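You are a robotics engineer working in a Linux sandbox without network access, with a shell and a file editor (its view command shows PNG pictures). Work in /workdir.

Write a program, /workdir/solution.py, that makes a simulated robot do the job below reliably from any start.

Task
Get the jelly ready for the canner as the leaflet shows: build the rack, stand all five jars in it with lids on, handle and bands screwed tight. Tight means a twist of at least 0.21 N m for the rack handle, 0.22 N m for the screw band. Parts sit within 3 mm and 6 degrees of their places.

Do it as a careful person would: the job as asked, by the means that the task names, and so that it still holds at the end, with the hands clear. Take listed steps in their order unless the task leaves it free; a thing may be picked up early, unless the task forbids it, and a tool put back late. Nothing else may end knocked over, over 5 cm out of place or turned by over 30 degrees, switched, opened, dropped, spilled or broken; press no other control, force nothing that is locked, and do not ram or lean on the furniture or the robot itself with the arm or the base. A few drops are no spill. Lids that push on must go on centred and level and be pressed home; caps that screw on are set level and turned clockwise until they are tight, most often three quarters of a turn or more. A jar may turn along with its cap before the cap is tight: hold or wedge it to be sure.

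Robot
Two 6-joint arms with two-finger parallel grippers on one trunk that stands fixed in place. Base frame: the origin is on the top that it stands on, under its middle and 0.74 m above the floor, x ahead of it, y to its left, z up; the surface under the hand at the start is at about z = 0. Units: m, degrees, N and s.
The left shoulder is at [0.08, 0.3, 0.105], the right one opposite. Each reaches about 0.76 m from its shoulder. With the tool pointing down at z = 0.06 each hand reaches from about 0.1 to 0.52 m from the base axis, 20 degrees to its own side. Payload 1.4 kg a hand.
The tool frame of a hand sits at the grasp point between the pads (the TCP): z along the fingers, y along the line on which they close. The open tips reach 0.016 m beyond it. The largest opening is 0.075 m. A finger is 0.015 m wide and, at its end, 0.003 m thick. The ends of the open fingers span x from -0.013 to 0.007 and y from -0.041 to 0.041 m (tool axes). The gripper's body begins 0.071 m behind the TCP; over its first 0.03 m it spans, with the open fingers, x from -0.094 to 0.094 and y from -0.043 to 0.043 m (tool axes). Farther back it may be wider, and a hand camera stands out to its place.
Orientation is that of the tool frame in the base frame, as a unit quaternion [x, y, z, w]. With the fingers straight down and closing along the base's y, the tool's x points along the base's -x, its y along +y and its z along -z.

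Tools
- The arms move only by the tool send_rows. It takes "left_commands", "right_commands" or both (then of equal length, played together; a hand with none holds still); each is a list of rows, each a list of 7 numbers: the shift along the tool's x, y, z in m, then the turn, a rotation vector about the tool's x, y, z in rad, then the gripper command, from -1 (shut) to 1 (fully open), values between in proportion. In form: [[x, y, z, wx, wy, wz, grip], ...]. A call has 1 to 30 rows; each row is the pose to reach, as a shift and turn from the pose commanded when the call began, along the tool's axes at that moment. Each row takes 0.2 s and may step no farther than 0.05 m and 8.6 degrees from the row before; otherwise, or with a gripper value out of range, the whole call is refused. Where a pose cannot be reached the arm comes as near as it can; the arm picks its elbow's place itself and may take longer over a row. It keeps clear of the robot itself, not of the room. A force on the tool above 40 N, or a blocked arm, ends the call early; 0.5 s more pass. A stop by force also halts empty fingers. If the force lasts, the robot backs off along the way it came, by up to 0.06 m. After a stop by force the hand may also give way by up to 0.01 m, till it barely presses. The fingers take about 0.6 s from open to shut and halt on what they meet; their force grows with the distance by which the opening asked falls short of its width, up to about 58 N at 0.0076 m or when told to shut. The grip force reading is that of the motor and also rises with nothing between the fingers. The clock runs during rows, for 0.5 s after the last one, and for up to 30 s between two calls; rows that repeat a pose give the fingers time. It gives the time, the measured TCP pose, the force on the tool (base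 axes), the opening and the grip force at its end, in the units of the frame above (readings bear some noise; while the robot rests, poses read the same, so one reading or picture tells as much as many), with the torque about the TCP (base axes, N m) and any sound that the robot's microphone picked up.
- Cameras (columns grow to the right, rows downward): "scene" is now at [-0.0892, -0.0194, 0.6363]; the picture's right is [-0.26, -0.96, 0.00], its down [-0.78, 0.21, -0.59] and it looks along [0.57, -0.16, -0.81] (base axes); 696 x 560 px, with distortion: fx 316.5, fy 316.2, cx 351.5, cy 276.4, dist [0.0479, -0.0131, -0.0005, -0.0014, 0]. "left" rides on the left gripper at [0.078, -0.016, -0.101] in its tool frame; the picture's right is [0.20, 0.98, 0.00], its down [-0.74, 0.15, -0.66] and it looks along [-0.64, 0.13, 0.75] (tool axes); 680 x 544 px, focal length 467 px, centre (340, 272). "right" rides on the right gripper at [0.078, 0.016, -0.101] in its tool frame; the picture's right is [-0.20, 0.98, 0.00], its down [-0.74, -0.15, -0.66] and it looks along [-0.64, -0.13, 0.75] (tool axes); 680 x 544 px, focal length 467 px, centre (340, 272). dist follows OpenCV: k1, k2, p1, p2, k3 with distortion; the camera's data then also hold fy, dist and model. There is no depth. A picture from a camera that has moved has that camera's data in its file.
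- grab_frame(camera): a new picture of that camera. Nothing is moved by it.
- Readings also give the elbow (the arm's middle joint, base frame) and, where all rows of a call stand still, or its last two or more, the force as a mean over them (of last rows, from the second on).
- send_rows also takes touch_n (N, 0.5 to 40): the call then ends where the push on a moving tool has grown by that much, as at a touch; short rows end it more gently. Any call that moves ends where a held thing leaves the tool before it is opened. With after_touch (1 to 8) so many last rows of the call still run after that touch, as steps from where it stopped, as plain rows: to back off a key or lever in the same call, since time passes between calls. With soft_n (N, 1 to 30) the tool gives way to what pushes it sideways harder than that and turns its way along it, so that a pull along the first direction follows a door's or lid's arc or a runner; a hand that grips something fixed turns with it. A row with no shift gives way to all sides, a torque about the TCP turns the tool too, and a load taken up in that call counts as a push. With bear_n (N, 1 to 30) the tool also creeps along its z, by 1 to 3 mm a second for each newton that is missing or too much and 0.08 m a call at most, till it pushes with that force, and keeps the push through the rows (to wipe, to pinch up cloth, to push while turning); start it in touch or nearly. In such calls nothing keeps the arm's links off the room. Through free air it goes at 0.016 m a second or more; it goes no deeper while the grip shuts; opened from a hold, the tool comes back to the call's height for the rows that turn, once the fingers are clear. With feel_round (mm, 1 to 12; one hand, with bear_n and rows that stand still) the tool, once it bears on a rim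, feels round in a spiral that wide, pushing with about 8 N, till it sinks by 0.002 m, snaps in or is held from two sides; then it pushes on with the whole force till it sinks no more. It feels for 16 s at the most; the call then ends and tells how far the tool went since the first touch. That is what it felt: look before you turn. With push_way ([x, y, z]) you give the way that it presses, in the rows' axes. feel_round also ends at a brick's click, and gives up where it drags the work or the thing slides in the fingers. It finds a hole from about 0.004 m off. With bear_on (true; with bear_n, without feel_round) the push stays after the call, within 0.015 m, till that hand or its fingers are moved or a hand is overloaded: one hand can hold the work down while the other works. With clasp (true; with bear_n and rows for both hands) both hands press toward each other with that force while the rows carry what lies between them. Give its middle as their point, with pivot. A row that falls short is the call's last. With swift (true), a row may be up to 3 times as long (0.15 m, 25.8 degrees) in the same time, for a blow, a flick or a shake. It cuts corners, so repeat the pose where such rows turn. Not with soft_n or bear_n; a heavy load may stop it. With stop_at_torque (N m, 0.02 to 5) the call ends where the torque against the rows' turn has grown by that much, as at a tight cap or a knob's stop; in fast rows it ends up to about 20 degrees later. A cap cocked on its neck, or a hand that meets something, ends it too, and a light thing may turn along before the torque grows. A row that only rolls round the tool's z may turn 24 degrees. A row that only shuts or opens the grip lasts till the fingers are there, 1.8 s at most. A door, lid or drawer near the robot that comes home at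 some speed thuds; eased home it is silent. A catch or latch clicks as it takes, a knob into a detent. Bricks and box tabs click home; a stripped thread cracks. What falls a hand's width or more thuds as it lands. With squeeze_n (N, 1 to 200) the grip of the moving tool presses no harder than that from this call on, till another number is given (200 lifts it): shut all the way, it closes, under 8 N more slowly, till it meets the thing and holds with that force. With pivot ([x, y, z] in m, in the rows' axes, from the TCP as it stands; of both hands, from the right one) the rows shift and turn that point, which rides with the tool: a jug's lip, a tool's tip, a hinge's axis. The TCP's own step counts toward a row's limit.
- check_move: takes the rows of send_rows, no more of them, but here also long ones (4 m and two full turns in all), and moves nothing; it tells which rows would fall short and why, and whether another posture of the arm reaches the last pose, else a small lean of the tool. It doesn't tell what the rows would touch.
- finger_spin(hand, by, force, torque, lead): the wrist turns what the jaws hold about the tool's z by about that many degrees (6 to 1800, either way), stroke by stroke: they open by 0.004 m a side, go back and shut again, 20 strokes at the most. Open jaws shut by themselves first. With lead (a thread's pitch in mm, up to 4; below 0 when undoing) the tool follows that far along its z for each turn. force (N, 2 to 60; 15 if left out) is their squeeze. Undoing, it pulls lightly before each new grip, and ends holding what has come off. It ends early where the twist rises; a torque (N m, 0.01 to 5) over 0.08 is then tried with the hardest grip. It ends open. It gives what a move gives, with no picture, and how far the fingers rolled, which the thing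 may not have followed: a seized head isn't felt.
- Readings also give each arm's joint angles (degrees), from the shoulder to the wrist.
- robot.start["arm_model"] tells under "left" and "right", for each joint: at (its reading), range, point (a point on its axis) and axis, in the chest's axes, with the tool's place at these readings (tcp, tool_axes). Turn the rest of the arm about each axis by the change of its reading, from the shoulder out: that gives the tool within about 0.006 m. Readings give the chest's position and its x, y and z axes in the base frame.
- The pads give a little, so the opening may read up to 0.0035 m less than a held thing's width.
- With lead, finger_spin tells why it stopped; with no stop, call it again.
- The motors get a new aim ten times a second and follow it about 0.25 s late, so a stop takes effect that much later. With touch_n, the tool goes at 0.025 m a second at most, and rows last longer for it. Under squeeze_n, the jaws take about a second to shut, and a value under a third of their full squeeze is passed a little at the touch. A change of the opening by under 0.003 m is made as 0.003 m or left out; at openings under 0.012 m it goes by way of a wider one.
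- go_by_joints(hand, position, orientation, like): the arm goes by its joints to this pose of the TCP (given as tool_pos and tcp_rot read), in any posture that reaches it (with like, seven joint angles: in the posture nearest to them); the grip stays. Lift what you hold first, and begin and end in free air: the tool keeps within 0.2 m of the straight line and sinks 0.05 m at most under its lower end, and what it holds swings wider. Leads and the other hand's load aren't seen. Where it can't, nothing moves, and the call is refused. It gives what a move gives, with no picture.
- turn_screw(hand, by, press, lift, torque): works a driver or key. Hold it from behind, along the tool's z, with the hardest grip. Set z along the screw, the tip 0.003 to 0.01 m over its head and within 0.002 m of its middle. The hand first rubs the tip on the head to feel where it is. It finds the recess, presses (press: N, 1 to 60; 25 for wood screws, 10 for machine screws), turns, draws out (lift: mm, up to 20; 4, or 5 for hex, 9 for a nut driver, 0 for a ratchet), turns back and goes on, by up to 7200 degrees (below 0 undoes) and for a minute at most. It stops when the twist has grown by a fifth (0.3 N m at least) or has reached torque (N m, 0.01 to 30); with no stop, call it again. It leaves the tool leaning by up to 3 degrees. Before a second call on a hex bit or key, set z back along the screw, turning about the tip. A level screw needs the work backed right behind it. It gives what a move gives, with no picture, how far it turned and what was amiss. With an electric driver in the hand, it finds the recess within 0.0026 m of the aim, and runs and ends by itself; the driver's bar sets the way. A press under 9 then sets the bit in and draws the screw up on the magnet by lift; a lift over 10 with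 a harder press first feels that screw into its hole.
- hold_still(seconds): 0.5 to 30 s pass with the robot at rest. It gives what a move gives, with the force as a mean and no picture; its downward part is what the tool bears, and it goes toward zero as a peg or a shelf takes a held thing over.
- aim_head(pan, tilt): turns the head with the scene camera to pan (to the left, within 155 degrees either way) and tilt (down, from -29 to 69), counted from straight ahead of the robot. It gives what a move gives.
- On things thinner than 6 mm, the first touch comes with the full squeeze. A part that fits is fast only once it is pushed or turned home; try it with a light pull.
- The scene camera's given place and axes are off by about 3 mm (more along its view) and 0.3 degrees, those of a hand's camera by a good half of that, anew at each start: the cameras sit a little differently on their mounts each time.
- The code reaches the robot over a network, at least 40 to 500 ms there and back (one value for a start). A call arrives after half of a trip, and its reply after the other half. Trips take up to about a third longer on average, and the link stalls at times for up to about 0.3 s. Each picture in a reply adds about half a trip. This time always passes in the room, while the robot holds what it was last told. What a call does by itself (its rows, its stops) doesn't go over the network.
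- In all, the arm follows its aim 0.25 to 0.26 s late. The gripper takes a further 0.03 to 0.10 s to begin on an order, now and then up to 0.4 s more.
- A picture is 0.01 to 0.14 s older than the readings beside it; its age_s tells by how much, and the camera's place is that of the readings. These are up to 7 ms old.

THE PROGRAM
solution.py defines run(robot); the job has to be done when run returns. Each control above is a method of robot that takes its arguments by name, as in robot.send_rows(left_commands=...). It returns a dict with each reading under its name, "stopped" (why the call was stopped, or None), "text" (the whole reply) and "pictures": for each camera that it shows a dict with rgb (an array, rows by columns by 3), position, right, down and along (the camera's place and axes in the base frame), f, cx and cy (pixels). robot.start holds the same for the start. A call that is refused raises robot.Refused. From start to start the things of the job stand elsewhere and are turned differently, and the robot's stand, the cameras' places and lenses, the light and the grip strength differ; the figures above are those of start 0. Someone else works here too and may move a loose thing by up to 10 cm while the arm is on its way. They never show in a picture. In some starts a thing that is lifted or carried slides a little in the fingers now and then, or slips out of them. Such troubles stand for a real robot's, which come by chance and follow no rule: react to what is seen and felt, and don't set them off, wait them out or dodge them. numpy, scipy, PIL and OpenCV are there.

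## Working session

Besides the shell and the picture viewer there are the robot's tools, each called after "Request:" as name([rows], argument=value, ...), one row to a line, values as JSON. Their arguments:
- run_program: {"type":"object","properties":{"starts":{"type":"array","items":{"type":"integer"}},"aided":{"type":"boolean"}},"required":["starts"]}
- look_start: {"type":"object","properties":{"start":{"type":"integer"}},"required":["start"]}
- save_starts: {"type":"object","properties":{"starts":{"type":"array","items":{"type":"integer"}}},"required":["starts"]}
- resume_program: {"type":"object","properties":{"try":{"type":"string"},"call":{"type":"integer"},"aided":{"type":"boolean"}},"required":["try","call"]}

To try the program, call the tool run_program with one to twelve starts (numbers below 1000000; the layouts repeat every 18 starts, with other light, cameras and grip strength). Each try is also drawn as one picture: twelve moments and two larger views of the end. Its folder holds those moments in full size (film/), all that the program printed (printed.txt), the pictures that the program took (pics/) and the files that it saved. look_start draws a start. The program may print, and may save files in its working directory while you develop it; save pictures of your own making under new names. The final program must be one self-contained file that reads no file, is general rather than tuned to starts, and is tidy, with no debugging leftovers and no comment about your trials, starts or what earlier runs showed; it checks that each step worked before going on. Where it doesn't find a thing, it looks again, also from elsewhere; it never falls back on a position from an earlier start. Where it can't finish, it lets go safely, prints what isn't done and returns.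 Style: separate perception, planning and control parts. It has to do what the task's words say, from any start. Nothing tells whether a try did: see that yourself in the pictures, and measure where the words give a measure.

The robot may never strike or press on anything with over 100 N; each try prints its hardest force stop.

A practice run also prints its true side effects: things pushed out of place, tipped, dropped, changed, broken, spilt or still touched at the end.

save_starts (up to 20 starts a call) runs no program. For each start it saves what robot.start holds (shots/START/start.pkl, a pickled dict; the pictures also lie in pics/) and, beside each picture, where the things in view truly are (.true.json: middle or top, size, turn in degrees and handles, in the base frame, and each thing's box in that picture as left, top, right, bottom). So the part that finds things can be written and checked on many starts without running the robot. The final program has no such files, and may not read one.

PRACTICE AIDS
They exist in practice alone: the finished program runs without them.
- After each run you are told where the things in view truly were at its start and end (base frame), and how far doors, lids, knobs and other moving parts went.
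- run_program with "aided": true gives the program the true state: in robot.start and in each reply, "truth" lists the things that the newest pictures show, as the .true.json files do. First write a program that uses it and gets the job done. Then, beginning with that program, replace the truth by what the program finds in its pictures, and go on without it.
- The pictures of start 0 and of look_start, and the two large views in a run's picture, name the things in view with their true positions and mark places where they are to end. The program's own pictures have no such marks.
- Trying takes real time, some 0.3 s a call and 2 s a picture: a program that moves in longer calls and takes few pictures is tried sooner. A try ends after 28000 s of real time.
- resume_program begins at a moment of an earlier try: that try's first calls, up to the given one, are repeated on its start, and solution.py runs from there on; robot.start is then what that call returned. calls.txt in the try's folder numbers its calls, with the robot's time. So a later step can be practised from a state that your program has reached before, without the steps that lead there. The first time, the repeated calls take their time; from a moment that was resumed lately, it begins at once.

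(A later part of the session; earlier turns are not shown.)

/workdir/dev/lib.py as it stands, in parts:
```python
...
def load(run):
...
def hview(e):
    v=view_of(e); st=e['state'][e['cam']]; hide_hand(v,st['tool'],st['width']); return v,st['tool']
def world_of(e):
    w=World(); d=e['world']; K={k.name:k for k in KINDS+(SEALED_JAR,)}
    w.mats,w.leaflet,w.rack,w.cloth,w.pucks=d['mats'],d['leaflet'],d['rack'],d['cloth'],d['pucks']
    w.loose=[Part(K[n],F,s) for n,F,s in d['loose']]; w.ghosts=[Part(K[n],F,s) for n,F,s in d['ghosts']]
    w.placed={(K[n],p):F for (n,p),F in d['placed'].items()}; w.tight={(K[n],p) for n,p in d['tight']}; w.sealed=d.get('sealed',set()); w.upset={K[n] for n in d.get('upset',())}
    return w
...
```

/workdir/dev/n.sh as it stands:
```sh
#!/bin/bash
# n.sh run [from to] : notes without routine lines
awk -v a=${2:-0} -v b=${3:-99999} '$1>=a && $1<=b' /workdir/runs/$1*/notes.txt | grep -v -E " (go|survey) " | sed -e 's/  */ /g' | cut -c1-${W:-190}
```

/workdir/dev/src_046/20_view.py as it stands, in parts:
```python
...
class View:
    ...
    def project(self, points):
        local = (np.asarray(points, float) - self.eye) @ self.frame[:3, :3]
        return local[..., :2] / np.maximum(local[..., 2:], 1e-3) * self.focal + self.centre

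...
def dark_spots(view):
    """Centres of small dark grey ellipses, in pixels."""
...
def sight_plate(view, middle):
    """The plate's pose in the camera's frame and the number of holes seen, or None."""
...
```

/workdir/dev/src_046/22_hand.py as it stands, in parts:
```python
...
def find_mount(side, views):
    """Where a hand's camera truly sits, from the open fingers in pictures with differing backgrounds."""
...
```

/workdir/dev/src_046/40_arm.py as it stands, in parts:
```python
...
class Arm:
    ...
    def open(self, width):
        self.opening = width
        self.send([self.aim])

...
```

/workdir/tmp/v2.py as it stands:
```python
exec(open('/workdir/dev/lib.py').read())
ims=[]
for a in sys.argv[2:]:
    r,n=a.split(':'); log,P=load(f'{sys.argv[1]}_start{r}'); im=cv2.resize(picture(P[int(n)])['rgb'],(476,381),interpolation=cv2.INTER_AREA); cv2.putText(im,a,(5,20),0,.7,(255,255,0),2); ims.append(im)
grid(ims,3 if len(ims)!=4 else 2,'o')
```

```bash
cd /workdir && cat dev/src/31_plan.py; python3 tmp/v2.py 046 136:2 136:3 136:4 136:5 136:6 136:7 136:8 136:9 129:41
```

```text
# ---------------------------------------------------------------------------
# Planning: grasps, and the hops by which a part gets to its place
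# ---------------------------------------------------------------------------

CROWDING_COSTS = (0, 0.7, 2.5, 7)
HOP_COST = 3.0
APPROACH, HOVER, TURNING_PLAY = 0.06, 0.016, 0.01
BAND_TILT, TWIST, FIRST_TURN = np.radians([10, 33, 70])
END_FOR_END = pose(rot((0, np.pi, 0)), 0.026 * UP)    # the spacer is the same either way up


@dataclass
class Spot:
    """A pose for a part: its place in the rack if that has a number, else somewhere outside it."""

    frame: np.ndarray
    place: int = None
    cost: float = 0.0
    empty: bool = True    # the part is yet to be lowered onto it
    above: float = 0.0    # how far that pose lies over the one in which the part comes to rest


@dataclass
class Hop:
    """One arm takes a part, which lies at `frame`, and brings it to a spot."""

    part: Part
    frame: np.ndarray
    side: str
    grip: Grip
    lean: float
    tool: np.ndarray
    spot: Spot
    cost: float


def grasp(grip, lean, phase=0):
    """The tool's pose in the frame of a part that it holds."""
    return backed(tool_pose(grip.height * UP, np.radians(phase), np.radians(lean)), grip.depth)


def turned(tool, frame, angle):
    """The tool's pose after the part at `frame` has been turned about its axis."""
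    return frame @ pose(rot(UP * angle)) @ inverse(frame) @ tool


def tipped(tool, centre, angle):
    """The tool's pose when it leans farther by turning about a point."""
    return pose(rot(-angle * tool[:3, 1]), centre) @ shifted(tool, -centre)


def lifted(frame, tool):
    """The tool's pose after it has lifted a part from where it stood or lay."""
    return backed(tool, 0, 0.025) if abs(frame[2, 2]) > 0.7 else backed(tool, 0.02, 0.012)


def picking_poses(frame, tool):
    return [backed(tool, 0, 0.004), backed(tool, APPROACH), backed(tool, APPROACH / 2), lifted(frame, tool)]


def seating_poses(kind, frame, tool):
    poses = [backed(tool, 0, 0.002), backed(tool, 0, kind.entry - kind.seat + HOVER), backed(tool, 0.035)]
    if kind is HANDLE:
        poses += [backed(turned(tool, frame, -FIRST_TURN * part), 0, 0.005) for part in (0.35, 0.7, 1.05)]
    if kind is BAND:
        poses.append(backed(tipped(tool, frame[:3, 3], BAND_TILT), 0, 0.01))
    return poses


def strain(q, tool):
    """How awkward a posture is."""
    spare = np.minimum(q - JOINT_LOW, JOINT_HIGH - q)
    return 0.25 * q[5] ** 2 + 0.6 * q[4] ** 2 + 3 * tool[2, 1] ** 2 + 5 * np.sum(np.maximum(0.25 - spare, 0))


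def stance(model, kind, grip, spot, hold, room):
    """The cost and the tool pose of the best way round to hold a part so at a spot."""
    mover, options, best = Mover(model, grip.opening, looking=True), [], (np.inf, None)
    for k in range(kind.folds):
        tool = spot.frame @ pose(rot(UP * 2 * np.pi * k / kind.folds)) @ hold
        if abs(tool[2, 1]) < 0.52 and (q := model.joints(tool, 0.07)) is not None:
            if not spot.empty or shoulder_lever(model.side, q, spot.frame[:3, 3]) > 0.12:
                options.append((strain(q, tool), k, tool))
    for cost, _, tool in sorted(options):
        worst = 0
        for passed in picking_poses(spot.frame, tool) if spot.place is None else seating_poses(kind, spot.frame, tool):
            if worst >= len(CROWDING_COSTS) or cost + CROWDING_COSTS[worst] >= best[0]:
                break
            worst = max(worst, mover.crowding(passed, room, 0.04)[0])
        if worst < len(CROWDING_COSTS) and cost + CROWDING_COSTS[worst] < best[0]:
            best = cost + CROWDING_COSTS[worst], tool
    return best


def parked(side):
    """A pose in which an arm hides nothing of the work from the head."""
    return forward(side, np.radians([112 * np.sign(BASES[side][1]), 10, -15, -15, 0, 0]))


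def first_reached(model, tools):
    """Yields the first of these poses that the arm can take with ease, if there is one."""
    for tool in tools:
        if (q := model.joints(tool, 0.05)) is not None and leeway(model.side, q - model.offset) > LEEWAYS[1]:
            yield tool
            return


def lookouts(model):
    """Poses from which a hand's camera sees the table, first of all what the arm's base hides from the head."""
    base, outward = BASES[model.side], np.sign(BASES[model.side][1])
    for radius, height, turn, lean in ((0.125, 0.11, 0.55, -0.17), (0.22, 0.15, 0, -0.05), (0.3, 0.19, 0, 0.3)):
        for swing in np.radians([55, 5, -45]) * outward:
            tools = (tool_pose(base + (radius + more) * heading(swing) + height * UP, swing + turn * outward, lean + more)
                     for more in np.arange(0, 0.1, 0.01))
            yield from first_reached(model, tools)


def plate_lookouts(model, middle):
    """Unlike postures in which a hand's camera sees the plate."""
    toward, far = bearing(middle - BASES[model.side]), distance(middle, BASES[model.side])
    for turn, back, height, lean in ((0, 0.14, 0.17, 10), (-55, 0.08, 0.16, 12), (-30, 0.04, 0.15, 25), (0, 0.18, 0.21, 25),
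                                     (30, 0.04, 0.15, 25), (55, 0.08, 0.16, 12), (0, 0.08, 0.14, 5)):
        yaw = toward + np.radians(turn) * min(1, 0.3 / far) ** 1.5
        tools = (pose(rot(np.radians(lean + 40 * more) * heading(toward - np.pi / 2)) @ tool_pose(0, yaw)[:3, :3],
                      middle - (back + more) * heading(yaw) + height * UP) for more in np.arange(0, 0.3, 0.01))
        yield from first_reached(model, tools)


class Planner:
    def __init__(self, world, models, shunned):
        self.world, self.models, self.shunned = world, models, shunned

    def seat_room(self, kind, place):
        """The room without what belongs in this place."""
        return Room(self.world.columns(skip=place) if kind.count > 1 else self.world.columns(without=kind))

    def free_points(self, room, radius, count):
        """Level spots near the rack that have free space of this radius and more round them."""
        world, sides = self.world, [mat[1, 3] for mat in self.world.mats]
        free = cv2.distanceTransform((room.tops[-1] < MAT_TOP + 1e-3).view(np.uint8), cv2.DIST_L2, 5) * Room.CELL
        points = np.array([(x, y, 0) for x in np.arange(0.13, world.leaflet[0, 3] - 0.05, 0.015)
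                           for y in np.arange(min(sides) - 0.1, max(sides) + 0.1, 0.015)])
        from_rack = np.hypot(*(points - world.rack[:3, 3])[:, :2].T)
        spare = np.minimum(free[room.cells(points)], from_rack - PLATE_RADIUS) - radius
        chosen = []
        for k in np.argsort(from_rack - 2 * np.minimum(spare, 0.05)):
            if (len(chosen) < count and spare[k] > 0.02 and abs(world.inside_mat(points[k])) > min(radius, 0.045) + 0.012
                    and all(distance(points[k], other) > 0.065 for other in chosen)):
                chosen.append(points[k] + world.ground(points[k]) * UP)
        return chosen

    def rests(self, part, room):
        """Spots where a part may be set down on its way. A lid is best taken up again from a puck."""
        kind = part.kind
        if kind is LID:
            spots = [Spot(pose(place=puck * (1, 1, 0) + (PUCK_TOP + 0.002) * UP)) for puck in self.world.pucks
                     if all(distance(puck, other.middle) > 0.045 for other in self.world.loose if other is not part)]
            return spots + [Spot(shifted(LID.falls[0], point), cost=6) for point in self.free_points(room, 0.022, 4)]
        spots = [Spot(pose(place=point), cost=2 * (kind is HANDLE))
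                 for point in self.free_points(room, kind.hull[0][0], 14)]
        if kind in (SPACER, HANDLE) or kind.falls and kind in self.world.upset:
            half, radius = kind.hull[-1][2] / 2, max(map(first, kind.hull))
            spots += [Spot(shifted(rest, point), cost=1 + 4 * bool(kind.falls))
                      for point in self.free_points(room, max(half, radius) + 0.01, 5)
                      for rest in lying(half, radius, range(0, 360, 45))]
        return spots

    def nearest_rest(self, side, cargo, grip):
        """The best spot for setting down what a hand holds, from a little height if the hand is in the way, or None."""
        room, hold = Room(self.world.columns()), inverse(cargo.frame)
        for above in (0, 0.008, 0.02):
            spots = [replace(spot, frame=shifted(spot.frame, above * UP), above=above) for spot in self.rests(cargo, room)]
            costs = [stance(self.models[side], cargo.kind, grip, spot, hold, room)[0] + spot.cost for spot in spots]
            if min(costs, default=np.inf) < np.inf:
                return spots[np.argmin(costs)]
        return None

    def holds(self, kind, spot, room):
        """For each arm and grasp, the cost and the tool pose of holding a part at this spot."""
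        found, grips = {}, [grip for grip in kind.grips if not grip.rescue or kind in self.world.upset]
        for side, grip in itertools.product(SIDES, grips if spot.place is None else grips[:1]):
            if distance(spot.frame[:3, 3], BASES[side]) > 0.72:
                continue
            for lean, phase in itertools.product(grip.leans, range(0, 360 // kind.folds, 12)):
                hold = grasp(grip, lean, phase)
                if (kind.shape.contains(apply(hold, hand_points(side, grip.width + 0.003))).any()
                        or spot.place is not None and not kind.seat_leans[0] <= lean <= kind.seat_leans[1]):
                    continue
                cost, tool = stance(self.models[side], kind, grip, spot, hold, room)
                if tool is not None:
                    slant = np.arccos(min(-tool[2, 2], 1)) if spot.place is None else kind.fussy * np.radians(lean)
                    found[side, grip, lean, phase] = cost + spot.cost + slant ** 2 + self.shunned[kind, side, lean], tool
        return found

    def next_hop(self, kind, places):
        """The first hop of the cheapest way to get one of the loose parts of a kind into one of these places."""
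        parts = self.world.lying_about(kind)
        parts = [part for part in parts if self.world.in_rack(part.middle)] or parts
        rooms = {part: Room(self.world.columns(part)) for part in parts}
        picks = [(part, frame, self.holds(kind, Spot(frame, empty=False), rooms[part])) for part in parts
                 for frame in [part.frame] + [part.frame @ END_FOR_END] * (kind is SPACER)]
        picks, onward = [pick for pick in picks if pick[2]], {}
        for place in places:
            spot = Spot(self.world.rack @ self.world.seat(kind, place), place)
            self.merge(onward, spot, self.holds(kind, spot, self.seat_room(kind, place)), 0)
        best = self.cheapest(picks, onward)
        if not picks or best and best.cost < 2 * HOP_COST:
            return best
        part = min(picks, key=lambda pick: min(map(first, pick[2].values())))[0]
        rests = [(spot, self.holds(kind, spot, rooms[part])) for spot in self.rests(part, rooms[part])]
        for _ in range(3):
            before = dict(onward)
            for spot, holds in rests:
                rest = min((cost + before[key][0] for key, (cost, _) in holds.items() if key in before), default=np.inf)
                self.merge(onward, spot, holds, rest + HOP_COST)
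        by_rests = self.cheapest([pick for pick in picks if pick[0] is part], onward)
        return min(filter(None, (best, by_rests)), key=lambda hop: hop.cost, default=None)

    @staticmethod
    def merge(onward, spot, holds, rest):
        """Notes this spot as the one to go to with each grasp for which it is the cheapest so far."""
        for key, (cost, _) in holds.items():
            if cost + rest < onward.get(key, (np.inf,))[0]:
                onward[key] = cost + rest, spot

    @staticmethod
    def cheapest(picks, onward):
        hops = [Hop(part, frame, *key[:3], tool, onward[key][1], cost + onward[key][0])
                for part, frame, holds in picks for key, (cost, tool) in holds.items() if key in onward]
        return min(hops, key=lambda hop: hop.cost, default=None)

    def turning(self, kind, place, frame):
        """The arm, tool pose and angle for the longest clockwise strokes on a part in the rack, or None."""
        room, grip, options, step = self.seat_room(kind, place), kind.grips[0], [], np.pi / 18
        for side, lean in itertools.product(SIDES, LEANS):
            mover, looker = (Mover(self.models[side], grip.width + TURNING_PLAY, None, looking) for looking in (0, 1))
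            tools = [turned(frame @ grasp(grip, lean), frame, -k * step) for k in range(36)]
            crowding = np.array([mover.crowding(tool, room, 0.07)[0] for tool in tools])
            for start, tool in enumerate(tools):
                at_start = max(looker.crowding(backed(tool, back), room, 0.07)[0] for back in (0.01, 0.025))
                for count in range(3, 19 if kind is HANDLE else 10):
                    if (worst := max(at_start, np.roll(crowding, -start)[:count + 1].max())) >= len(CROWDING_COSTS):
                        break
                    middle = tools[(start + count // 2) % 36]
                    cost = (25 / count + CROWDING_COSTS[int(worst)] + 2 * np.radians(lean) ** 2
                            + strain(mover.model.joints(middle), middle))
                    options.append((cost, side, tool, count * step))
        return min(options, key=first)[1:] if options else None

    def lifts(self, place):
        """The arms, leans and tool poses that can take a sealed jar out of its ring, the best first."""
        spot = Spot(self.world.rack @ self.world.placed[SEALED_JAR, place], place)
        holds = self.holds(SEALED_JAR, spot, self.seat_room(SEALED_JAR, place))
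        return [(side, lean, tool) for (side, _, lean, _), (_, tool) in sorted(holds.items(), key=lambda h: h[1][0])]

    def meeting(self, side, held, room):
        """Where one hand can twist a jar's band while the other holds its glass.

        Returns the first one's pose and the other's in the jar's frame, or None."""
        other, width = opposite(side), SEALED_JAR.grips[0].width + TURNING_PLAY
        twister, bare = Mover(self.models[side], width, Part(SEALED_JAR, held)), Mover(self.models[side], width)
        holder, best = Mover(self.models[other], FULL_OPENING), (0.012, None)
        for z, tilt, x, y in itertools.product((0.08, 0.11, 0.14), (35, 50), (0.2, 0.16, 0.24, 0.28),
                                               (0.06, 0.12, 0, -0.06)):
            foot = np.array([x, np.sign(BASES[side][1]) * y, z])
            toward = bearing(foot - BASES[other])
            jar = pose(rot(np.radians(tilt) * heading(toward + np.pi / 2)), foot)
            for lean in (85, 70):
                hold = jar @ grasp(GLASS_GRIP, lean + tilt, np.degrees(toward))
                crowding, q = holder.crowding(hold, room, 0.15)
                if crowding or holder.crowding(backed(hold, APPROACH), room, 0.1)[0]:
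                    continue
                body = cKDTree(holder.body(hold, q))
                for spin in np.radians(range(0, 360, 20)):
                    tools = [turned(jar @ inverse(held), jar, spin - angle) for angle in (0, TWIST / 2, TWIST)]
                    states = [twister.crowding(tool, room, 0.1) for tool in tools]
                    if not any(crowding for crowding, _ in states):
                        arms = np.vstack([bare.body(tool, q) for tool, (_, q) in zip(tools, states)])
                        between = min(body.query(arms, distance_upper_bound=0.04)[0].min(), 0.04)
                        best = max(best, (between, (tools[0], inverse(tools[0] @ held) @ hold)), key=first)
            if best[0] > 0.026:
                break
        return best[1]
```

View /workdir/tmp/o.png

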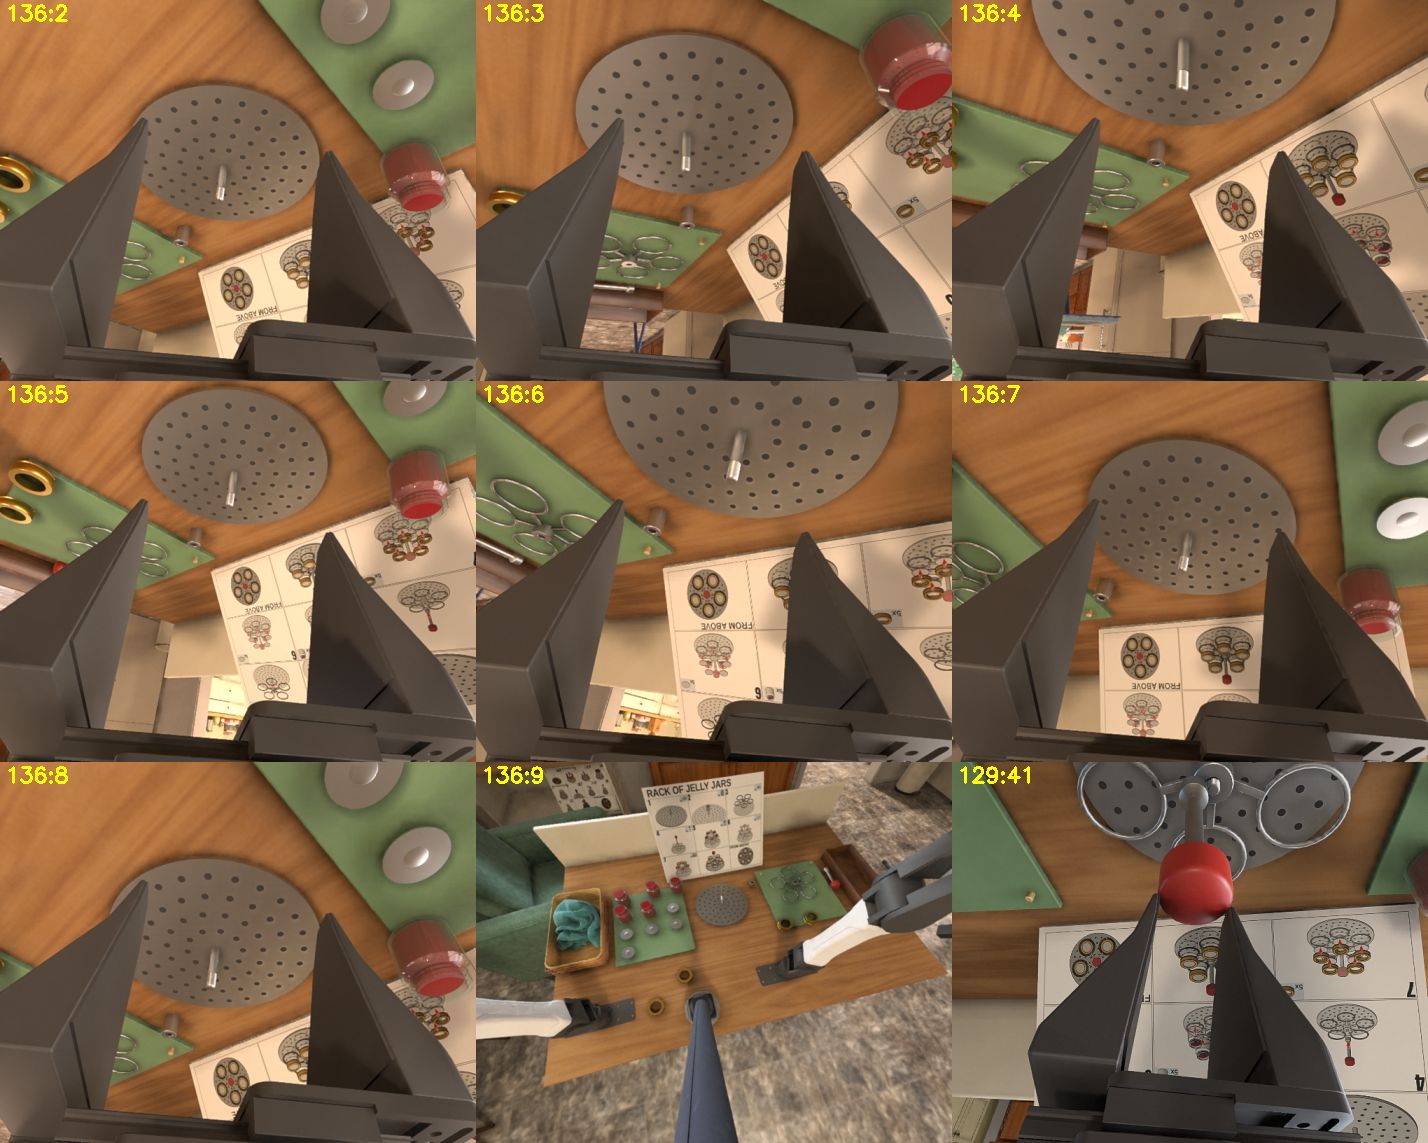

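```bash
cd /workdir && cat > tmp/a.py <<'E'
exec(open('/workdir/dev/lib.py').read())
log,P=load('046_start136')
w=world_of(P[3]); vs=[]
for n in range(2,9):
    v,tool=hview(P[n]); vs.append(v)
    s=sight_plate(v,w.rack[:3,3])
    sp=dark_spots(v)
    px=v.project(w.rack[:3,3]+np.array([0,0,.006])); 
    print(n,len(sp),s and s[1], v.rgb[int(px[1])-30:int(px[1])-20,int(px[0])-5:int(px[0])+5].reshape(-1,3).mean(0))
print(find_mount('left',vs))
E
python3 tmp/a.py; cat dev/src/40_arm.py
```

```text
2 2 None [121.22 101.41  83.41]
3 4 None [113.8   95.97  80.92]
4 0 None [120.64 101.73  84.67]
5 4 None [121.89 101.67  83.8 ]
6 0 None [97.97 81.94 68.18]
7 0 None [106.69  87.99  70.96]
8 3 None [113.7   94.81  77.88]
[[ 0.202 -0.739 -0.643  0.075]
 [ 0.979  0.152  0.133 -0.016]
 [-0.    -0.657  0.754 -0.101]
 [ 0.     0.     0.     1.   ]]
# ---------------------------------------------------------------------------
# Control: one arm
# ---------------------------------------------------------------------------

FRICTION = np.radians([0.3, 0.75, 0.5, 0.45, 0.52, 0.48])    # how far a moving joint trails its aim
FLEX = np.radians([0, 0.03, 0.02, 0.45, 0.4, 0])              # bend beyond the motor, per N m
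BACKLASH = np.radians([0.18, 0.06, 0.04, 0.03, 0.1, 0.04])
STAND_TILT = np.array([0, -0.016, 0])
STIFFNESS = np.array([80, 80, 80, 40, 10, 10.0])             # N m a radian


def eased(rows):
    """Shares of a way, one for each row, that slow down toward its end."""
    return np.sin(np.linspace(0, 0.45 * np.pi, int(1.4 * rows) + 3)[1:]) / np.sin(0.45 * np.pi)


class ArmModel:
    """What lies between an arm's readings and where its hand and camera truly are."""

    # The unknowns: offsets of the joints, the camera's seat, the links' flex, and the shift and tilt of the whole arm.
    SPREAD = np.r_[np.repeat([0.01, 0.04, 0.0004, 0.003], 3), 0.6, 1.5, 0.3, 0.6, np.full(3, 0.003), 0.005, 0.005]

    def __init__(self, side, mount, home, values=None):
        """At the joint readings `home`, those of the start, the tool is about where it is read to be."""
        self.side, self.home = side, home
        self.values = np.zeros(len(self.SPREAD)) if values is None else values
        self.offset = self.values[:6]
        self.mount = mount @ nudge(self.values[6:12])
        self.flex = FLEX * (1 + np.r_[0, self.values[12:16], 0])
        tilt = pose(rot(np.r_[self.values[19:21], 0] + STAND_TILT))
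        astray = forward(side, self.true_joints(home, 0), tilt) - forward(side, home)
        self.stand = shifted(tilt, self.values[16:19] - astray[:3, 3])

    def links(self, q):
        return link_frames(self.side, q, self.stand)

    def tool(self, q):
        return forward(self.side, q, self.stand)

    def true_joints(self, read, ways, torques=None):
        torques = gravity_torques(read) if torques is None else torques
        return read + self.offset + self.flex * torques - BACKLASH * ways

    def read_joints(self, true, ways=0):
        read = true - self.offset
        return read - self.flex * gravity_torques(read) + BACKLASH * ways

    def joints(self, tool, margin=0.02):
        """Joints for a true tool pose if the arm can get there, else None."""
        q = solve_joints(self.side, inverse(self.stand) @ tool)
        if q is None:
            return None
        read = q - self.offset
        return q if np.all((read > JOINT_LOW + margin) & (read < JOINT_HIGH - margin)) else None


class Setback(Exception):
    """A step has not gone as planned."""


class Link:
    """The line to the robot. It passes each reply on to both arms."""

    def __init__(self, robot):
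        self.robot, self.arms = robot, []

    def call(self, name, **arguments):
        """Uses one of the robot's controls. Returns why that ended early, if it did."""
        try:
            reply = getattr(self.robot, name)(**arguments)
        except self.robot.Refused as refusal:
            raise Setback(f'refused: {refusal}') from refusal
        for arm in self.arms:
            arm.take_reading(reply)
        return reply.get('stopped')

    def picture(self, camera):
        return self.robot.grab_frame(camera=camera)['pictures'][camera]


class Arm:
    """Moves one arm in true coordinates, leading each soft joint by what it trails."""

    def __init__(self, link, side):
        self.link, self.side = link, side
        self.opening, self.load = FULL_OPENING, 0.0
        self.ways, self.bias, self.friction = np.zeros(6), np.zeros(6), FRICTION.copy()
        self.take_reading(link.robot.start)
        self.aim = self.read.copy()
        self.model = ArmModel(side, camera_mount(side), self.read)
        link.arms.append(self)

    def take_reading(self, reply):
        side = self.side
        angles = np.array(reply[side + '_joint angles'], float)[[0, 1, 3, 4, 5, 6]] - (0, 0, 90, 90, 90, 0)
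        q = np.radians(angles) * ((-1, 1, 1, 1, -1, -1) if side == 'left' else 1)
        told = pose(Rotation.from_quat(reply[side + '_tcp_rot']).as_matrix(), reply[side + '_tool_pos'])
        weights = np.array([10, 10, 10, 1, 1, 1.0])
        system = np.vstack([jacobian(side, q) * weights[:, None], np.eye(6)])
        self.read = q + np.linalg.lstsq(system, np.r_[gap(forward(side, q), told) * weights, np.zeros(6)],
                                        rcond=None)[0]
        self.width = reply[side + '_gripper_width']
        self.force = np.array(reply[side + '_wrist_force'])
        self.torque = np.array(reply[side + '_torque'])

    @property
    def q(self):
        return self.model.true_joints(self.read, self.ways)

    @property
    def tool(self):
        return self.model.tool(self.q)

    def send(self, aims, **options):
        """Plays a list of joint aims."""
        tools, grip = [forward(self.side, self.aim)], float(np.clip(2 * self.opening / FULL_OPENING - 1, -1, 1))
        for aim in aims:
            start, end = tools[-1], forward(self.side, np.clip(aim, JOINT_LOW, JOINT_HIGH))
            step = gap(start, end)
            parts = int(max(np.linalg.norm(step[:3]) / 0.049, np.linalg.norm(step[3:]) / 0.147)) + 1
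            tools += [blend(start, end, (k + 1) / parts) for k in range(parts)]
        for k in range(0, len(tools) - 1, 30):
            steps = [inverse(tools[k]) @ tool for tool in tools[k + 1:k + 31]]
            rows = [[*step[:3, 3].tolist(), *rotvec(step[:3, :3]).tolist(), grip] for step in steps]
            if stopped := self.link.call('send_rows', **{self.side + '_commands': rows}, **options):
                note('stopped', stopped, force=self.force, torque=self.torque, at=self.tool)  #dev
                for arm in self.link.arms:
                    arm.reset_aim()
                raise Setback(f'the {self.side} arm was stopped: {stopped}')
        self.aim = np.clip(aims[-1], JOINT_LOW, JOINT_HIGH)

    def reset_aim(self):
        """Commands the present pose, or one near it, since a stopped call leaves the commanded one unknown."""
        present = np.clip(self.read + self.bias, JOINT_LOW, JOINT_HIGH)
        for share in (0, 0.03, 0.08, 0):
            self.aim = present + share * (self.model.home - present)
            tool = forward(self.side, self.aim)
            with suppress(Setback):
                self.link.call('go_by_joints', hand=self.side, position=tool[:3, 3].tolist(),
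                               orientation=Rotation.from_matrix(tool[:3, :3]).as_quat().tolist())
                return

    def follow(self, path, push=None):
        """Runs through true joint positions, one a row, pressing with the force `push`."""
        last, ways, aims = self.q, self.ways.copy(), []
        moved = np.zeros(6)
        for q in path:
            moving = np.abs(q - last) > 0.002
            moved = np.where(moving & (np.sign(q - last) != ways), 0, moved) + np.abs(q - last) * moving
            ways = np.where(moving, np.sign(q - last), ways)
            last = np.where(moving, q, last)
            aims.append(self.model.read_joints(q, ways) + self.sag(q, push) + self.friction * ways * (moved > 0))
        self.send(aims)
        self.ways = ways
        if push is None:
            surplus = (self.aim - self.read - self.sag(last) - self.friction * ways) * (moved > 0.03)
            self.bias += 0.25 * np.clip(surplus, -0.006, 0.006)
            self.friction += 0.1 * np.clip(surplus, -0.006, 0.006) * ways

    def sag(self, q, push=None):
        """How far the aim has to lie beyond q to bear the load and to press."""
        force = self.load * UP + (0 if push is None else push)
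        return self.bias + jacobian(self.side, q)[:3].T @ force / STIFFNESS

    def pass_through(self, tools, push=None):
        """Runs through true tool poses, one a row."""
        path = [self.model.joints(tool, -0.03) for tool in tools]
        if any(q is None for q in path):
            raise Setback(f"a pose is out of the {self.side} arm's reach")
        self.follow(path, push)

    def move(self, tool, step=0.02):
        """Goes straight to a true tool pose, easing into it."""
        start = self.tool
        way = gap(start, tool)
        rows = max(np.linalg.norm(way[:3]) / step, np.linalg.norm(way[3:]) / 0.14)
        self.pass_through([blend(start, tool, part) for part in eased(rows)])

    def drive(self, start, end, rows):
        """Runs straight from one joint position to another in about so many rows, easing into it."""
        self.follow(start + np.outer(eased(rows), end - start))

    def turn(self, frame, angle, start=None, push=None):
        """Turns the tool about the axis of a frame, from where it is or from the pose given."""
        start = self.tool if start is None else start
        angles = np.linspace(0, angle, int(abs(angle) / 0.13) + 2)[1:]
        self.pass_through([turned(start, frame, part) for part in angles], push)

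    def press(self, force):
        """Presses down with this force where it is; with none, it takes the strain off what it touches."""
        self.follow([self.q] * 2, push=-force * UP)

    def open(self, width):
        self.opening = width
        self.send([self.aim])

    def shut(self, squeeze):
        self.opening = 0.0
        self.send([self.aim], squeeze_n=squeeze)

    def landing(self, q, point, height):
        """These joints with the shoulder alone turned till a point of the tool is at that height."""
        q = q.copy()
        for _ in range(3):
            at = apply(self.model.tool(q), point)
            q[1] += (at[2] - height) / max(shoulder_lever(self.side, q, at), 0.08)
        return q

    def trim(self, point, goal, slack):
        """Makes small moves of the wrist till the shoulder alone would lower a point of the tool onto the goal.

        Friction lets a joint stop anywhere near its aim, but always in the same place if it comes from one side."""
        lead = np.zeros(6)
        for attempt in range(9):
            q = self.landing(self.q, point, goal[2])
            landed, tolerance = apply(self.model.tool(q), point), slack + 0.00005 * attempt
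            miss = (goal - landed)[:2]
            if np.linalg.norm(miss) < tolerance:
                break
            axes, points = joint_lines(self.model.links(q))
            levers = np.cross(axes, landed - points)[:, :2]
            for joints in ([5], [3, 5], [4, 5], [3, 4]):
                change = np.linalg.lstsq(levers[joints].T, miss, rcond=None)[0]
                if np.linalg.norm(levers[joints].T @ change - miss) < 0.7 * tolerance and np.abs(change).max() < 0.035:
                    break
            wanted, end = self.read[joints] + change, self.read + self.sag(self.q)
            end[joints] += change + 0.8 * self.friction[joints] + lead[joints]
            back = end.copy()
            back[joints] -= np.radians(2.2)
            self.send([back, back, (back + end) / 2, end])
            self.ways[joints] = 1
            lead[joints] += (wanted - self.read[joints]) / (attempt + 1.5)
        note('trim', n=attempt, miss=miss * 1e3)  #dev

    def lower(self, point, height, **options):
        """Slowly lowers a point of the tool toward a height, by the shoulder alone. Returns how low it has got.

        The joints are so soft that a centimetre too far presses with a few newtons only."""
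        q = self.q
        end = self.read + self.sag(q) + self.landing(q, point, height) - q + self.friction * (0, 1, 0, 0, 0, 0)
        rows = int(abs(apply(self.tool, point)[2] - height) / 0.002) + 2
        self.send(np.linspace(self.aim, end, rows)[1:], **options)
        self.ways[1] = 1
        return apply(self.tool, point)[2]

    def twist_about(self, frame):
        """The torque on the hand about a frame's axis."""
        return (self.torque + np.cross(self.tool[:3, 3] - frame[:3, 3], self.force)) @ frame[:3, 2]

    def look(self):
        view = View(self.link.picture(self.side), self.tool @ self.model.mount)
        hide_hand(view, self.tool, self.width)
        return view
```

```bash
cd /workdir && W=185 dev/n.sh 046_start130 | grep -n "SETBACK\|HOP\|fallen\|tumbled\|SEATED" | cut -c1-185 | sed -n '8,80p'
```

```text
40: 274 #127 p36 HOP handle right grip0 lean15 from (267,-220,0.7 t0) to 0 (358,-132,46.0 t0) cost 0.2 q[ 21 -16 32 -32 0 1]
60: 315 #149 p42 SEATED handle place=0 off=(-1.5 -0.1 1.4|-0.2 0.0 0.0) T[han -3,-2 z51 y98 t0] T[pla -3,-2 z0 y-90 t0]
142: 537 #276 p55 SEATED clamped off=(-0.3 -0.3 1.0|-0.3 0.1 -0.1) T[div +1,+4 z32 y-27 t0] T[pla -3,-1 z0 y-99 t0]
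143: 537 #277 p56 HOP jar left grip0 lean-10 from (401,239,8.0 t0) to 0 (314,-76,6.0 t0) cost 1.1 q[-21 26 -3 -18 -9 59]
155: 594 #304 p60 SEATED jar place=0 off=(0.6 0.9 1.0|-0.4 -0.0 -0.0) T[jel -4,-2 z6 y-173 t0] T[pla +44,-48 z0 y-99 t0]
156: 594 #305 p61 HOP jar right grip0 lean40 from (419,136,8.0 t0) to 1 (302,-151,6.0 t0) cost 1.6 q[ 51 40 -20 -60 0 0]
171: 656 #333 p66 SEATED jar place=1 off=(0.0 1.6 1.0|0.0 0.1 0.0) T[jel -3,-3 z6 y162 t0] T[pla +56,+29 z0 y-99 t0]
172: 656 #334 p67 HOP jar left grip0 lean40 from (497,120,8.0 t0) to 4 (388,-62,6.0 t0) cost 1.9 q[-23 19 12 -71 -2 -2]
184: 703 #355 p71 SEATED jar place=4 off=(0.1 -0.3 1.0|0.1 0.0 -0.0) T[jel -1,-0 z6 y-164 t0] T[pla -31,-60 z0 y-99 t0]
185: 703 #356 p72 HOP jar right grip0 lean30 from (486,41,8.0 t0) to 2 (369,-187,6.0 t0) cost 2.3 q[ 39 45 -33 -42 -1 -1]
189: 733 #367 p74 SETBACK the fingers missed the jar close_on:2268 < seize:2274 < take:2300 < install:2677 < attempt:2849
190: 749 #374 p75 HOP jar right grip0 lean40 from (488,39,9.4 t0) to 2 (369,-187,6.0 t0) cost 2.3 q[ 38 35 -12 -63 -1 -2]
195: 773 #386 p77 SETBACK the right arm was stopped: stopped in row 5 (right hand): the held thing left the tool; the commanded pose is now the measured one send:2056 < follow:2080 < dr
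197: 811 #407 p86 fallen (442,13,43.7 t127) covers=[1.3 4.0 3.9 1.3 1.8 0.6 1.2 1.2 3.4 3.7 1.2 1.4 0.4 1.1] T[jel -2,-2 z8 y121 t0]
198: 811 #407 p86 tumbled (446,8,42.2 t126) fits=[0.45 0.43 0.53 0.42 0.43 0.42] T[jel -6,+1 z8 y121 t0]
199: 811 #407 p86 HOP jar left grip0 lean10 from (500,242,8.0 t0) to None (190,-65,0.0 t0) cost 3.2 q[ -8 41 -29 -22 0 2]
205: 880 #425 p90 HOP jar right grip0 lean-0 from (190,-65,0.0 t0) to 2 (372,-187,6.0 t0) cost 0.2 q[ 61 10 17 -28 0 1]
217: 936 #449 p94 SEATED jar place=2 off=(-0.1 0.3 -0.2|-0.0 0.1 0.0) T[jel -0,-2 z6 y13 t0] T[pla -12,+64 z0 y-99 t0]
218: 936 #450 p95 HOP jar left grip2 lean-90 from (446,8,42.2 t126) to None (175,-96,26.0 t90) cost 22.5 q[-26 37 -11 -38 40 100]
220: 973 #455 p96 SETBACK the jar is not where it was take:2288 < install:2677 < attempt:2849
221: 1015 #473 p103 fallen (442,12,44.5 t127) covers=[1.7 4.0 3.9 1.5 1.6 0.9 1.4 1.6 3.4 3.5 1.4 1.2 0.7 1.3] T[jel -2,-2 z8 y121 t0]
222: 1015 #473 p103 tumbled (441,12,42.3 t126) fits=[0.43 0.44 0.51 0.41 0.46 0.39] T[jel -1,-2 z8 y121 t0]
223: 1015 #473 p103 HOP jar left grip2 lean-90 from (441,12,42.3 t126) to None (175,-96,26.0 t90) cost 28.4 q[-25 34 -4 -43 42 102]
225: 1061 #481 p104 SETBACK the jar is not where it was take:2288 < install:2677 < attempt:2849
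227: 1118 #502 p113 fallen (440,12,45.4 t126) covers=[1.2 4.1 3.9 1.3 2.3 0.5 1.0 1.1 3.4 3.6 1.2 1.7 0.4 1.0] T[jel -1,-2 z8 y121 t0]
228: 1118 #502 p113 tumbled (445,6,43.2 t124) fits=[0.48 0.40 0.50 0.42 0.44 0.45] T[jel -4,+2 z8 y121 t0]
229: 1118 #502 p113 HOP jar left grip2 lean-75 from (445,6,43.2 t124) to None (175,-96,26.0 t90) cost 23.5 q[-21 35 0 -51 56 100]
231: 1162 #508 p114 SETBACK the jar is not where it was take:2288 < install:2677 < attempt:2849
232: 1203 #526 p121 fallen (473,34,53.7 t153) covers=[1.8 4.3 4.4 1.4 1.8 0.7 1.4 1.7 3.4 3.8 1.2 1.6 0.5 1.1] T[jel -2,-1 z8 y121 t0]
233: 1203 #526 p121 tumbled (466,31,8.3 t2) fits=[0.47 0.38 0.57 0.73 0.73 0.75] T[jel -6,-4 z8 y121 t0]
234: 1271 #552 p132 HOP jar left grip1 lean90 from (300,-39,28.6 t90) to None (175,-34,26.0 t90) cost 25.8 q[-41 24 9 -51 10 -64]
236: 1291 #554 p133 SETBACK the jar is not where it was take:2288 < install:2677 < attempt:2849
238: 1344 #576 p142 fallen (440,13,44.8 t127) covers=[1.4 4.0 4.0 1.3 2.1 0.6 1.4 1.3 3.4 3.7 1.2 1.6 0.4 1.3] T[jel -1,-1 z8 y121 t0]
239: 1344 #576 p142 tumbled (444,5,43.8 t123) fits=[0.48 0.44 0.49 0.40 0.42 0.42] T[jel -2,+2 z8 y121 t0]
240: 1411 #602 p153 HOP jar left grip1 lean90 from (299,-39,28.8 t90) to None (175,-34,26.0 t90) cost 27.0 q[-41 24 9 -51 9 -64]
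242: 1432 #604 p154 SETBACK the jar is not where it was take:2288 < install:2677 < attempt:2849
243: 1470 #622 p161 fallen (438,12,44.7 t120) covers=[1.5 4.1 3.9 1.3 2.3 0.7 1.1 1.4 3.3 3.7 1.3 1.7 0.5 0.9] T[jel -1,-1 z8 y121 t0]
244: 1470 #622 p161 tumbled (444,5,42.8 t119) fits=[0.44 0.45 0.51 0.38 0.45 0.42] T[jel -5,+4 z8 y121 t0]
245: 1539 #649 p172 HOP jar left grip1 lean75 from (299,-39,28.7 t90) to None (153,-87,26.0 t90) cost 28.1 q[-34 28 10 -54 30 -55]
247: 1561 #651 p173 SETBACK the jar is not where it was take:2288 < install:2677 < attempt:2849
249: 1584 #660 p176 HOP lid right grip0 lean10 from (331,61,19.0 t0) to 4 (389,-63,68.0 t0) cost 0.3 q[ 53 43 -24 -29 1 3]
262: 1635 #683 p181 SEATED lid place=4 off=(-0.3 -0.1 1.1|-1.5 -4.4 0.0) T[lid -3,-2 z65 y-101 t5] T[jel -1,-6 z6 y-162 t0]
263: 1635 #683 p181 SETBACK the lid doesn't sit well check_seat:2705 < install:2683 < attempt:2849
264: 1645 #687 p182 HOP lid right grip0 lean-10 from (389,-60,69.1 t5) to 0 (312,-76,68.0 t0) cost 3.7 q[ 45 28 -9 -20 6 -91]
274: 1681 #705 p186 SEATED lid place=0 off=(0.1 0.9 -0.6|0.7 -0.1 0.0) T[lid -2,-3 z66 y-131 t0] T[jel -2,-3 z6 y-173 t0]
275: 1681 #706 p187 HOP lid right grip0 lean-10 from (405,63,19.0 t0) to 2 (371,-187,68.0 t0) cost 1.7 q[ 55 50 -33 -20 10 -106]
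288: 1725 #730 p192 SEATED lid place=2 off=(0.4 3.0 -1.4|-0.1 -0.5 0.0) T[lid -3,-4 z66 y75 t0] T[jel -2,-3 z6 y12 t0]
289: 1725 #731 p193 HOP lid right grip0 lean20 from (328,148,19.0 t0) to 1 (301,-154,68.0 t0) cost 1.9 q[ 59 51 -37 -34 0 -1]
300: 1767 #754 p197 SEATED lid place=1 off=(-0.8 -1.0 0.1|0.0 0.1 -0.0) T[lid -2,-1 z66 y-123 t0] T[jel -3,-2 z6 y162 t0]
301: 1767 #755 p198 HOP lid left grip0 lean-20 from (251,233,19.0 t0) to 4 (389,-60,68.0 t0) cost 2.1 q[-20 19 22 -20 0 0]
320: 1825 #785 p205 SEATED lid place=4 off=(2.5 1.8 0.2|0.2 -0.1 0.0) T[lid -4,-2 z65 y4 t5] T[jel -3,+2 z6 y-164 t0]
321: 1825 #786 p206 HOP band right grip0 lean-0 from (258,-296,8.0 t0) to 0 (311,-74,62.0 t0) cost 0.2 q[ 1 -2 40 -38 0 1]
336: 1879 #809 p211 SEATED band place=0 off=(-0.1 1.2 1.9|-0.1 -0.2 0.0) T[ban -218,+102 z0 y-166 t0] T[jel -3,-2 z6 y-172 t0]
387: 2061 #910 p226 SEATED sealed jar place=0 off=(0.1 0.3 2.0|-0.3 -0.2 0.0) T[jel -2,-1 z6 y122 t0] T[pla +44,-48 z0 y-99 t0]
388: 2061 #911 p227 HOP band right grip0 lean-0 from (223,-478,8.0 t0) to 2 (370,-186,62.0 t0) cost 1.0 q[-48 7 30 -37 0 2]
403: 2104 #931 p232 SEATED band place=2 off=(1.6 0.4 0.6|-0.0 0.1 0.0) T[ban -60,+113 z57 y-102 t0] T[jel -2,-1 z6 y11 t0]
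462: 2303 #1048 p250 SEATED sealed jar place=2 off=(0.0 -0.2 0.2|-0.0 0.1 0.0) T[jel -1,-2 z6 y-22 t0] T[pla -13,+63 z0 y-99 t0]
463: 2303 #1049 p251 HOP band right grip0 lean-0 from (96,31,0.0 t0) to 4 (389,-67,62.0 t0) cost 4.4 q[ 76 16 21 -37 0 96]
480: 2335 #1066 p256 SETBACK the lid doesn't sit well offer:2457 < put_in:2474 < install:2682 < attempt:2849
483: 2365 #1080 p258 HOP lid right grip0 lean20 from (389,-66,69.1 t4) to 4 (389,-66,68.0 t0) cost 6.2 q[ 37 22 -2 -37 3 0]
494: 2405 #1101 p262 SEATED lid place=4 off=(-1.8 1.4 -0.8|0.8 -0.9 0.0) T[lid -6,-9 z63 y33 t9] T[jel -2,-2 z6 y-164 t0]
495: 2405 #1102 p263 HOP band right grip0 lean10 from (190,-65,0.0 t0) to 4 (391,-64,62.0 t0) cost 1.8 q[ 61 4 34 -49 0 1]
516: 2434 #1123 p271 SETBACK the lid doesn't sit well offer:2457 < put_in:2474 < install:2682 < attempt:2849
520: 2467 #1139 p275 HOP lid right grip0 lean20 from (389,-67,67.6 t8) to 4 (391,-68,68.0 t0) cost 6.2 q[ 37 26 -8 -31 1 -9]
540: 2538 #1173 p282 SEATED lid place=4 off=(-1.8 -9.4 3.2|-0.4 0.3 0.0) T[lid +5,+3 z68 y32 t0] T[jel -6,-6 z6 y-166 t0]
541: 2538 #1173 p282 SETBACK the lid doesn't sit well check_seat:2705 < install:2683 < attempt:2849
542: 2551 #1178 p283 HOP lid right grip0 lean10 from (396,-57,71.2 t0) to 4 (389,-62,68.0 t0) cost 6.5 q[ 36 32 -18 -24 0 0]
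559: 2594 #1204 p289 SEATED lid place=4 off=(0.7 -0.1 -1.3|-0.3 -0.1 0.0) T[lid -2,-4 z66 y30 t0] T[jel -2,-4 z6 y-165 t0]
560: 2594 #1205 p290 HOP band right grip0 lean-0 from (475,-230,0.0 t0) to 4 (385,-64,62.0 t0) cost 2.9 q[ 4 37 -10 -27 0 84]
579: 2634 #1226 p296 SEATED band place=4 off=(-0.1 1.2 1.5|-0.0 -0.1 0.0) T[ban -3,-3 z62 y55 t0] T[jel -3,-3 z6 y-164 t0]
626: 2810 #1319 p311 SEATED sealed jar place=4 off=(-0.4 0.6 1.2|-0.5 0.4 -0.0) T[jel -1,-4 z6 y175 t0] T[pla -32,-62 z0 y-99 t0]
627: 2810 #1320 p312 HOP band right grip0 lean-10 from (129,-393,0.0 t0) to 1 (297,-154,62.0 t0) cost 7.0 q[-33 -14 55 -33 5 -33]
646: 2862 #1345 p318 SEATED band place=1 off=(-0.4 0.6 2.1|0.0 -0.1 0.0) T[ban +89,+85 z57 y-63 t0] T[jel -2,-3 z6 y162 t0]
```

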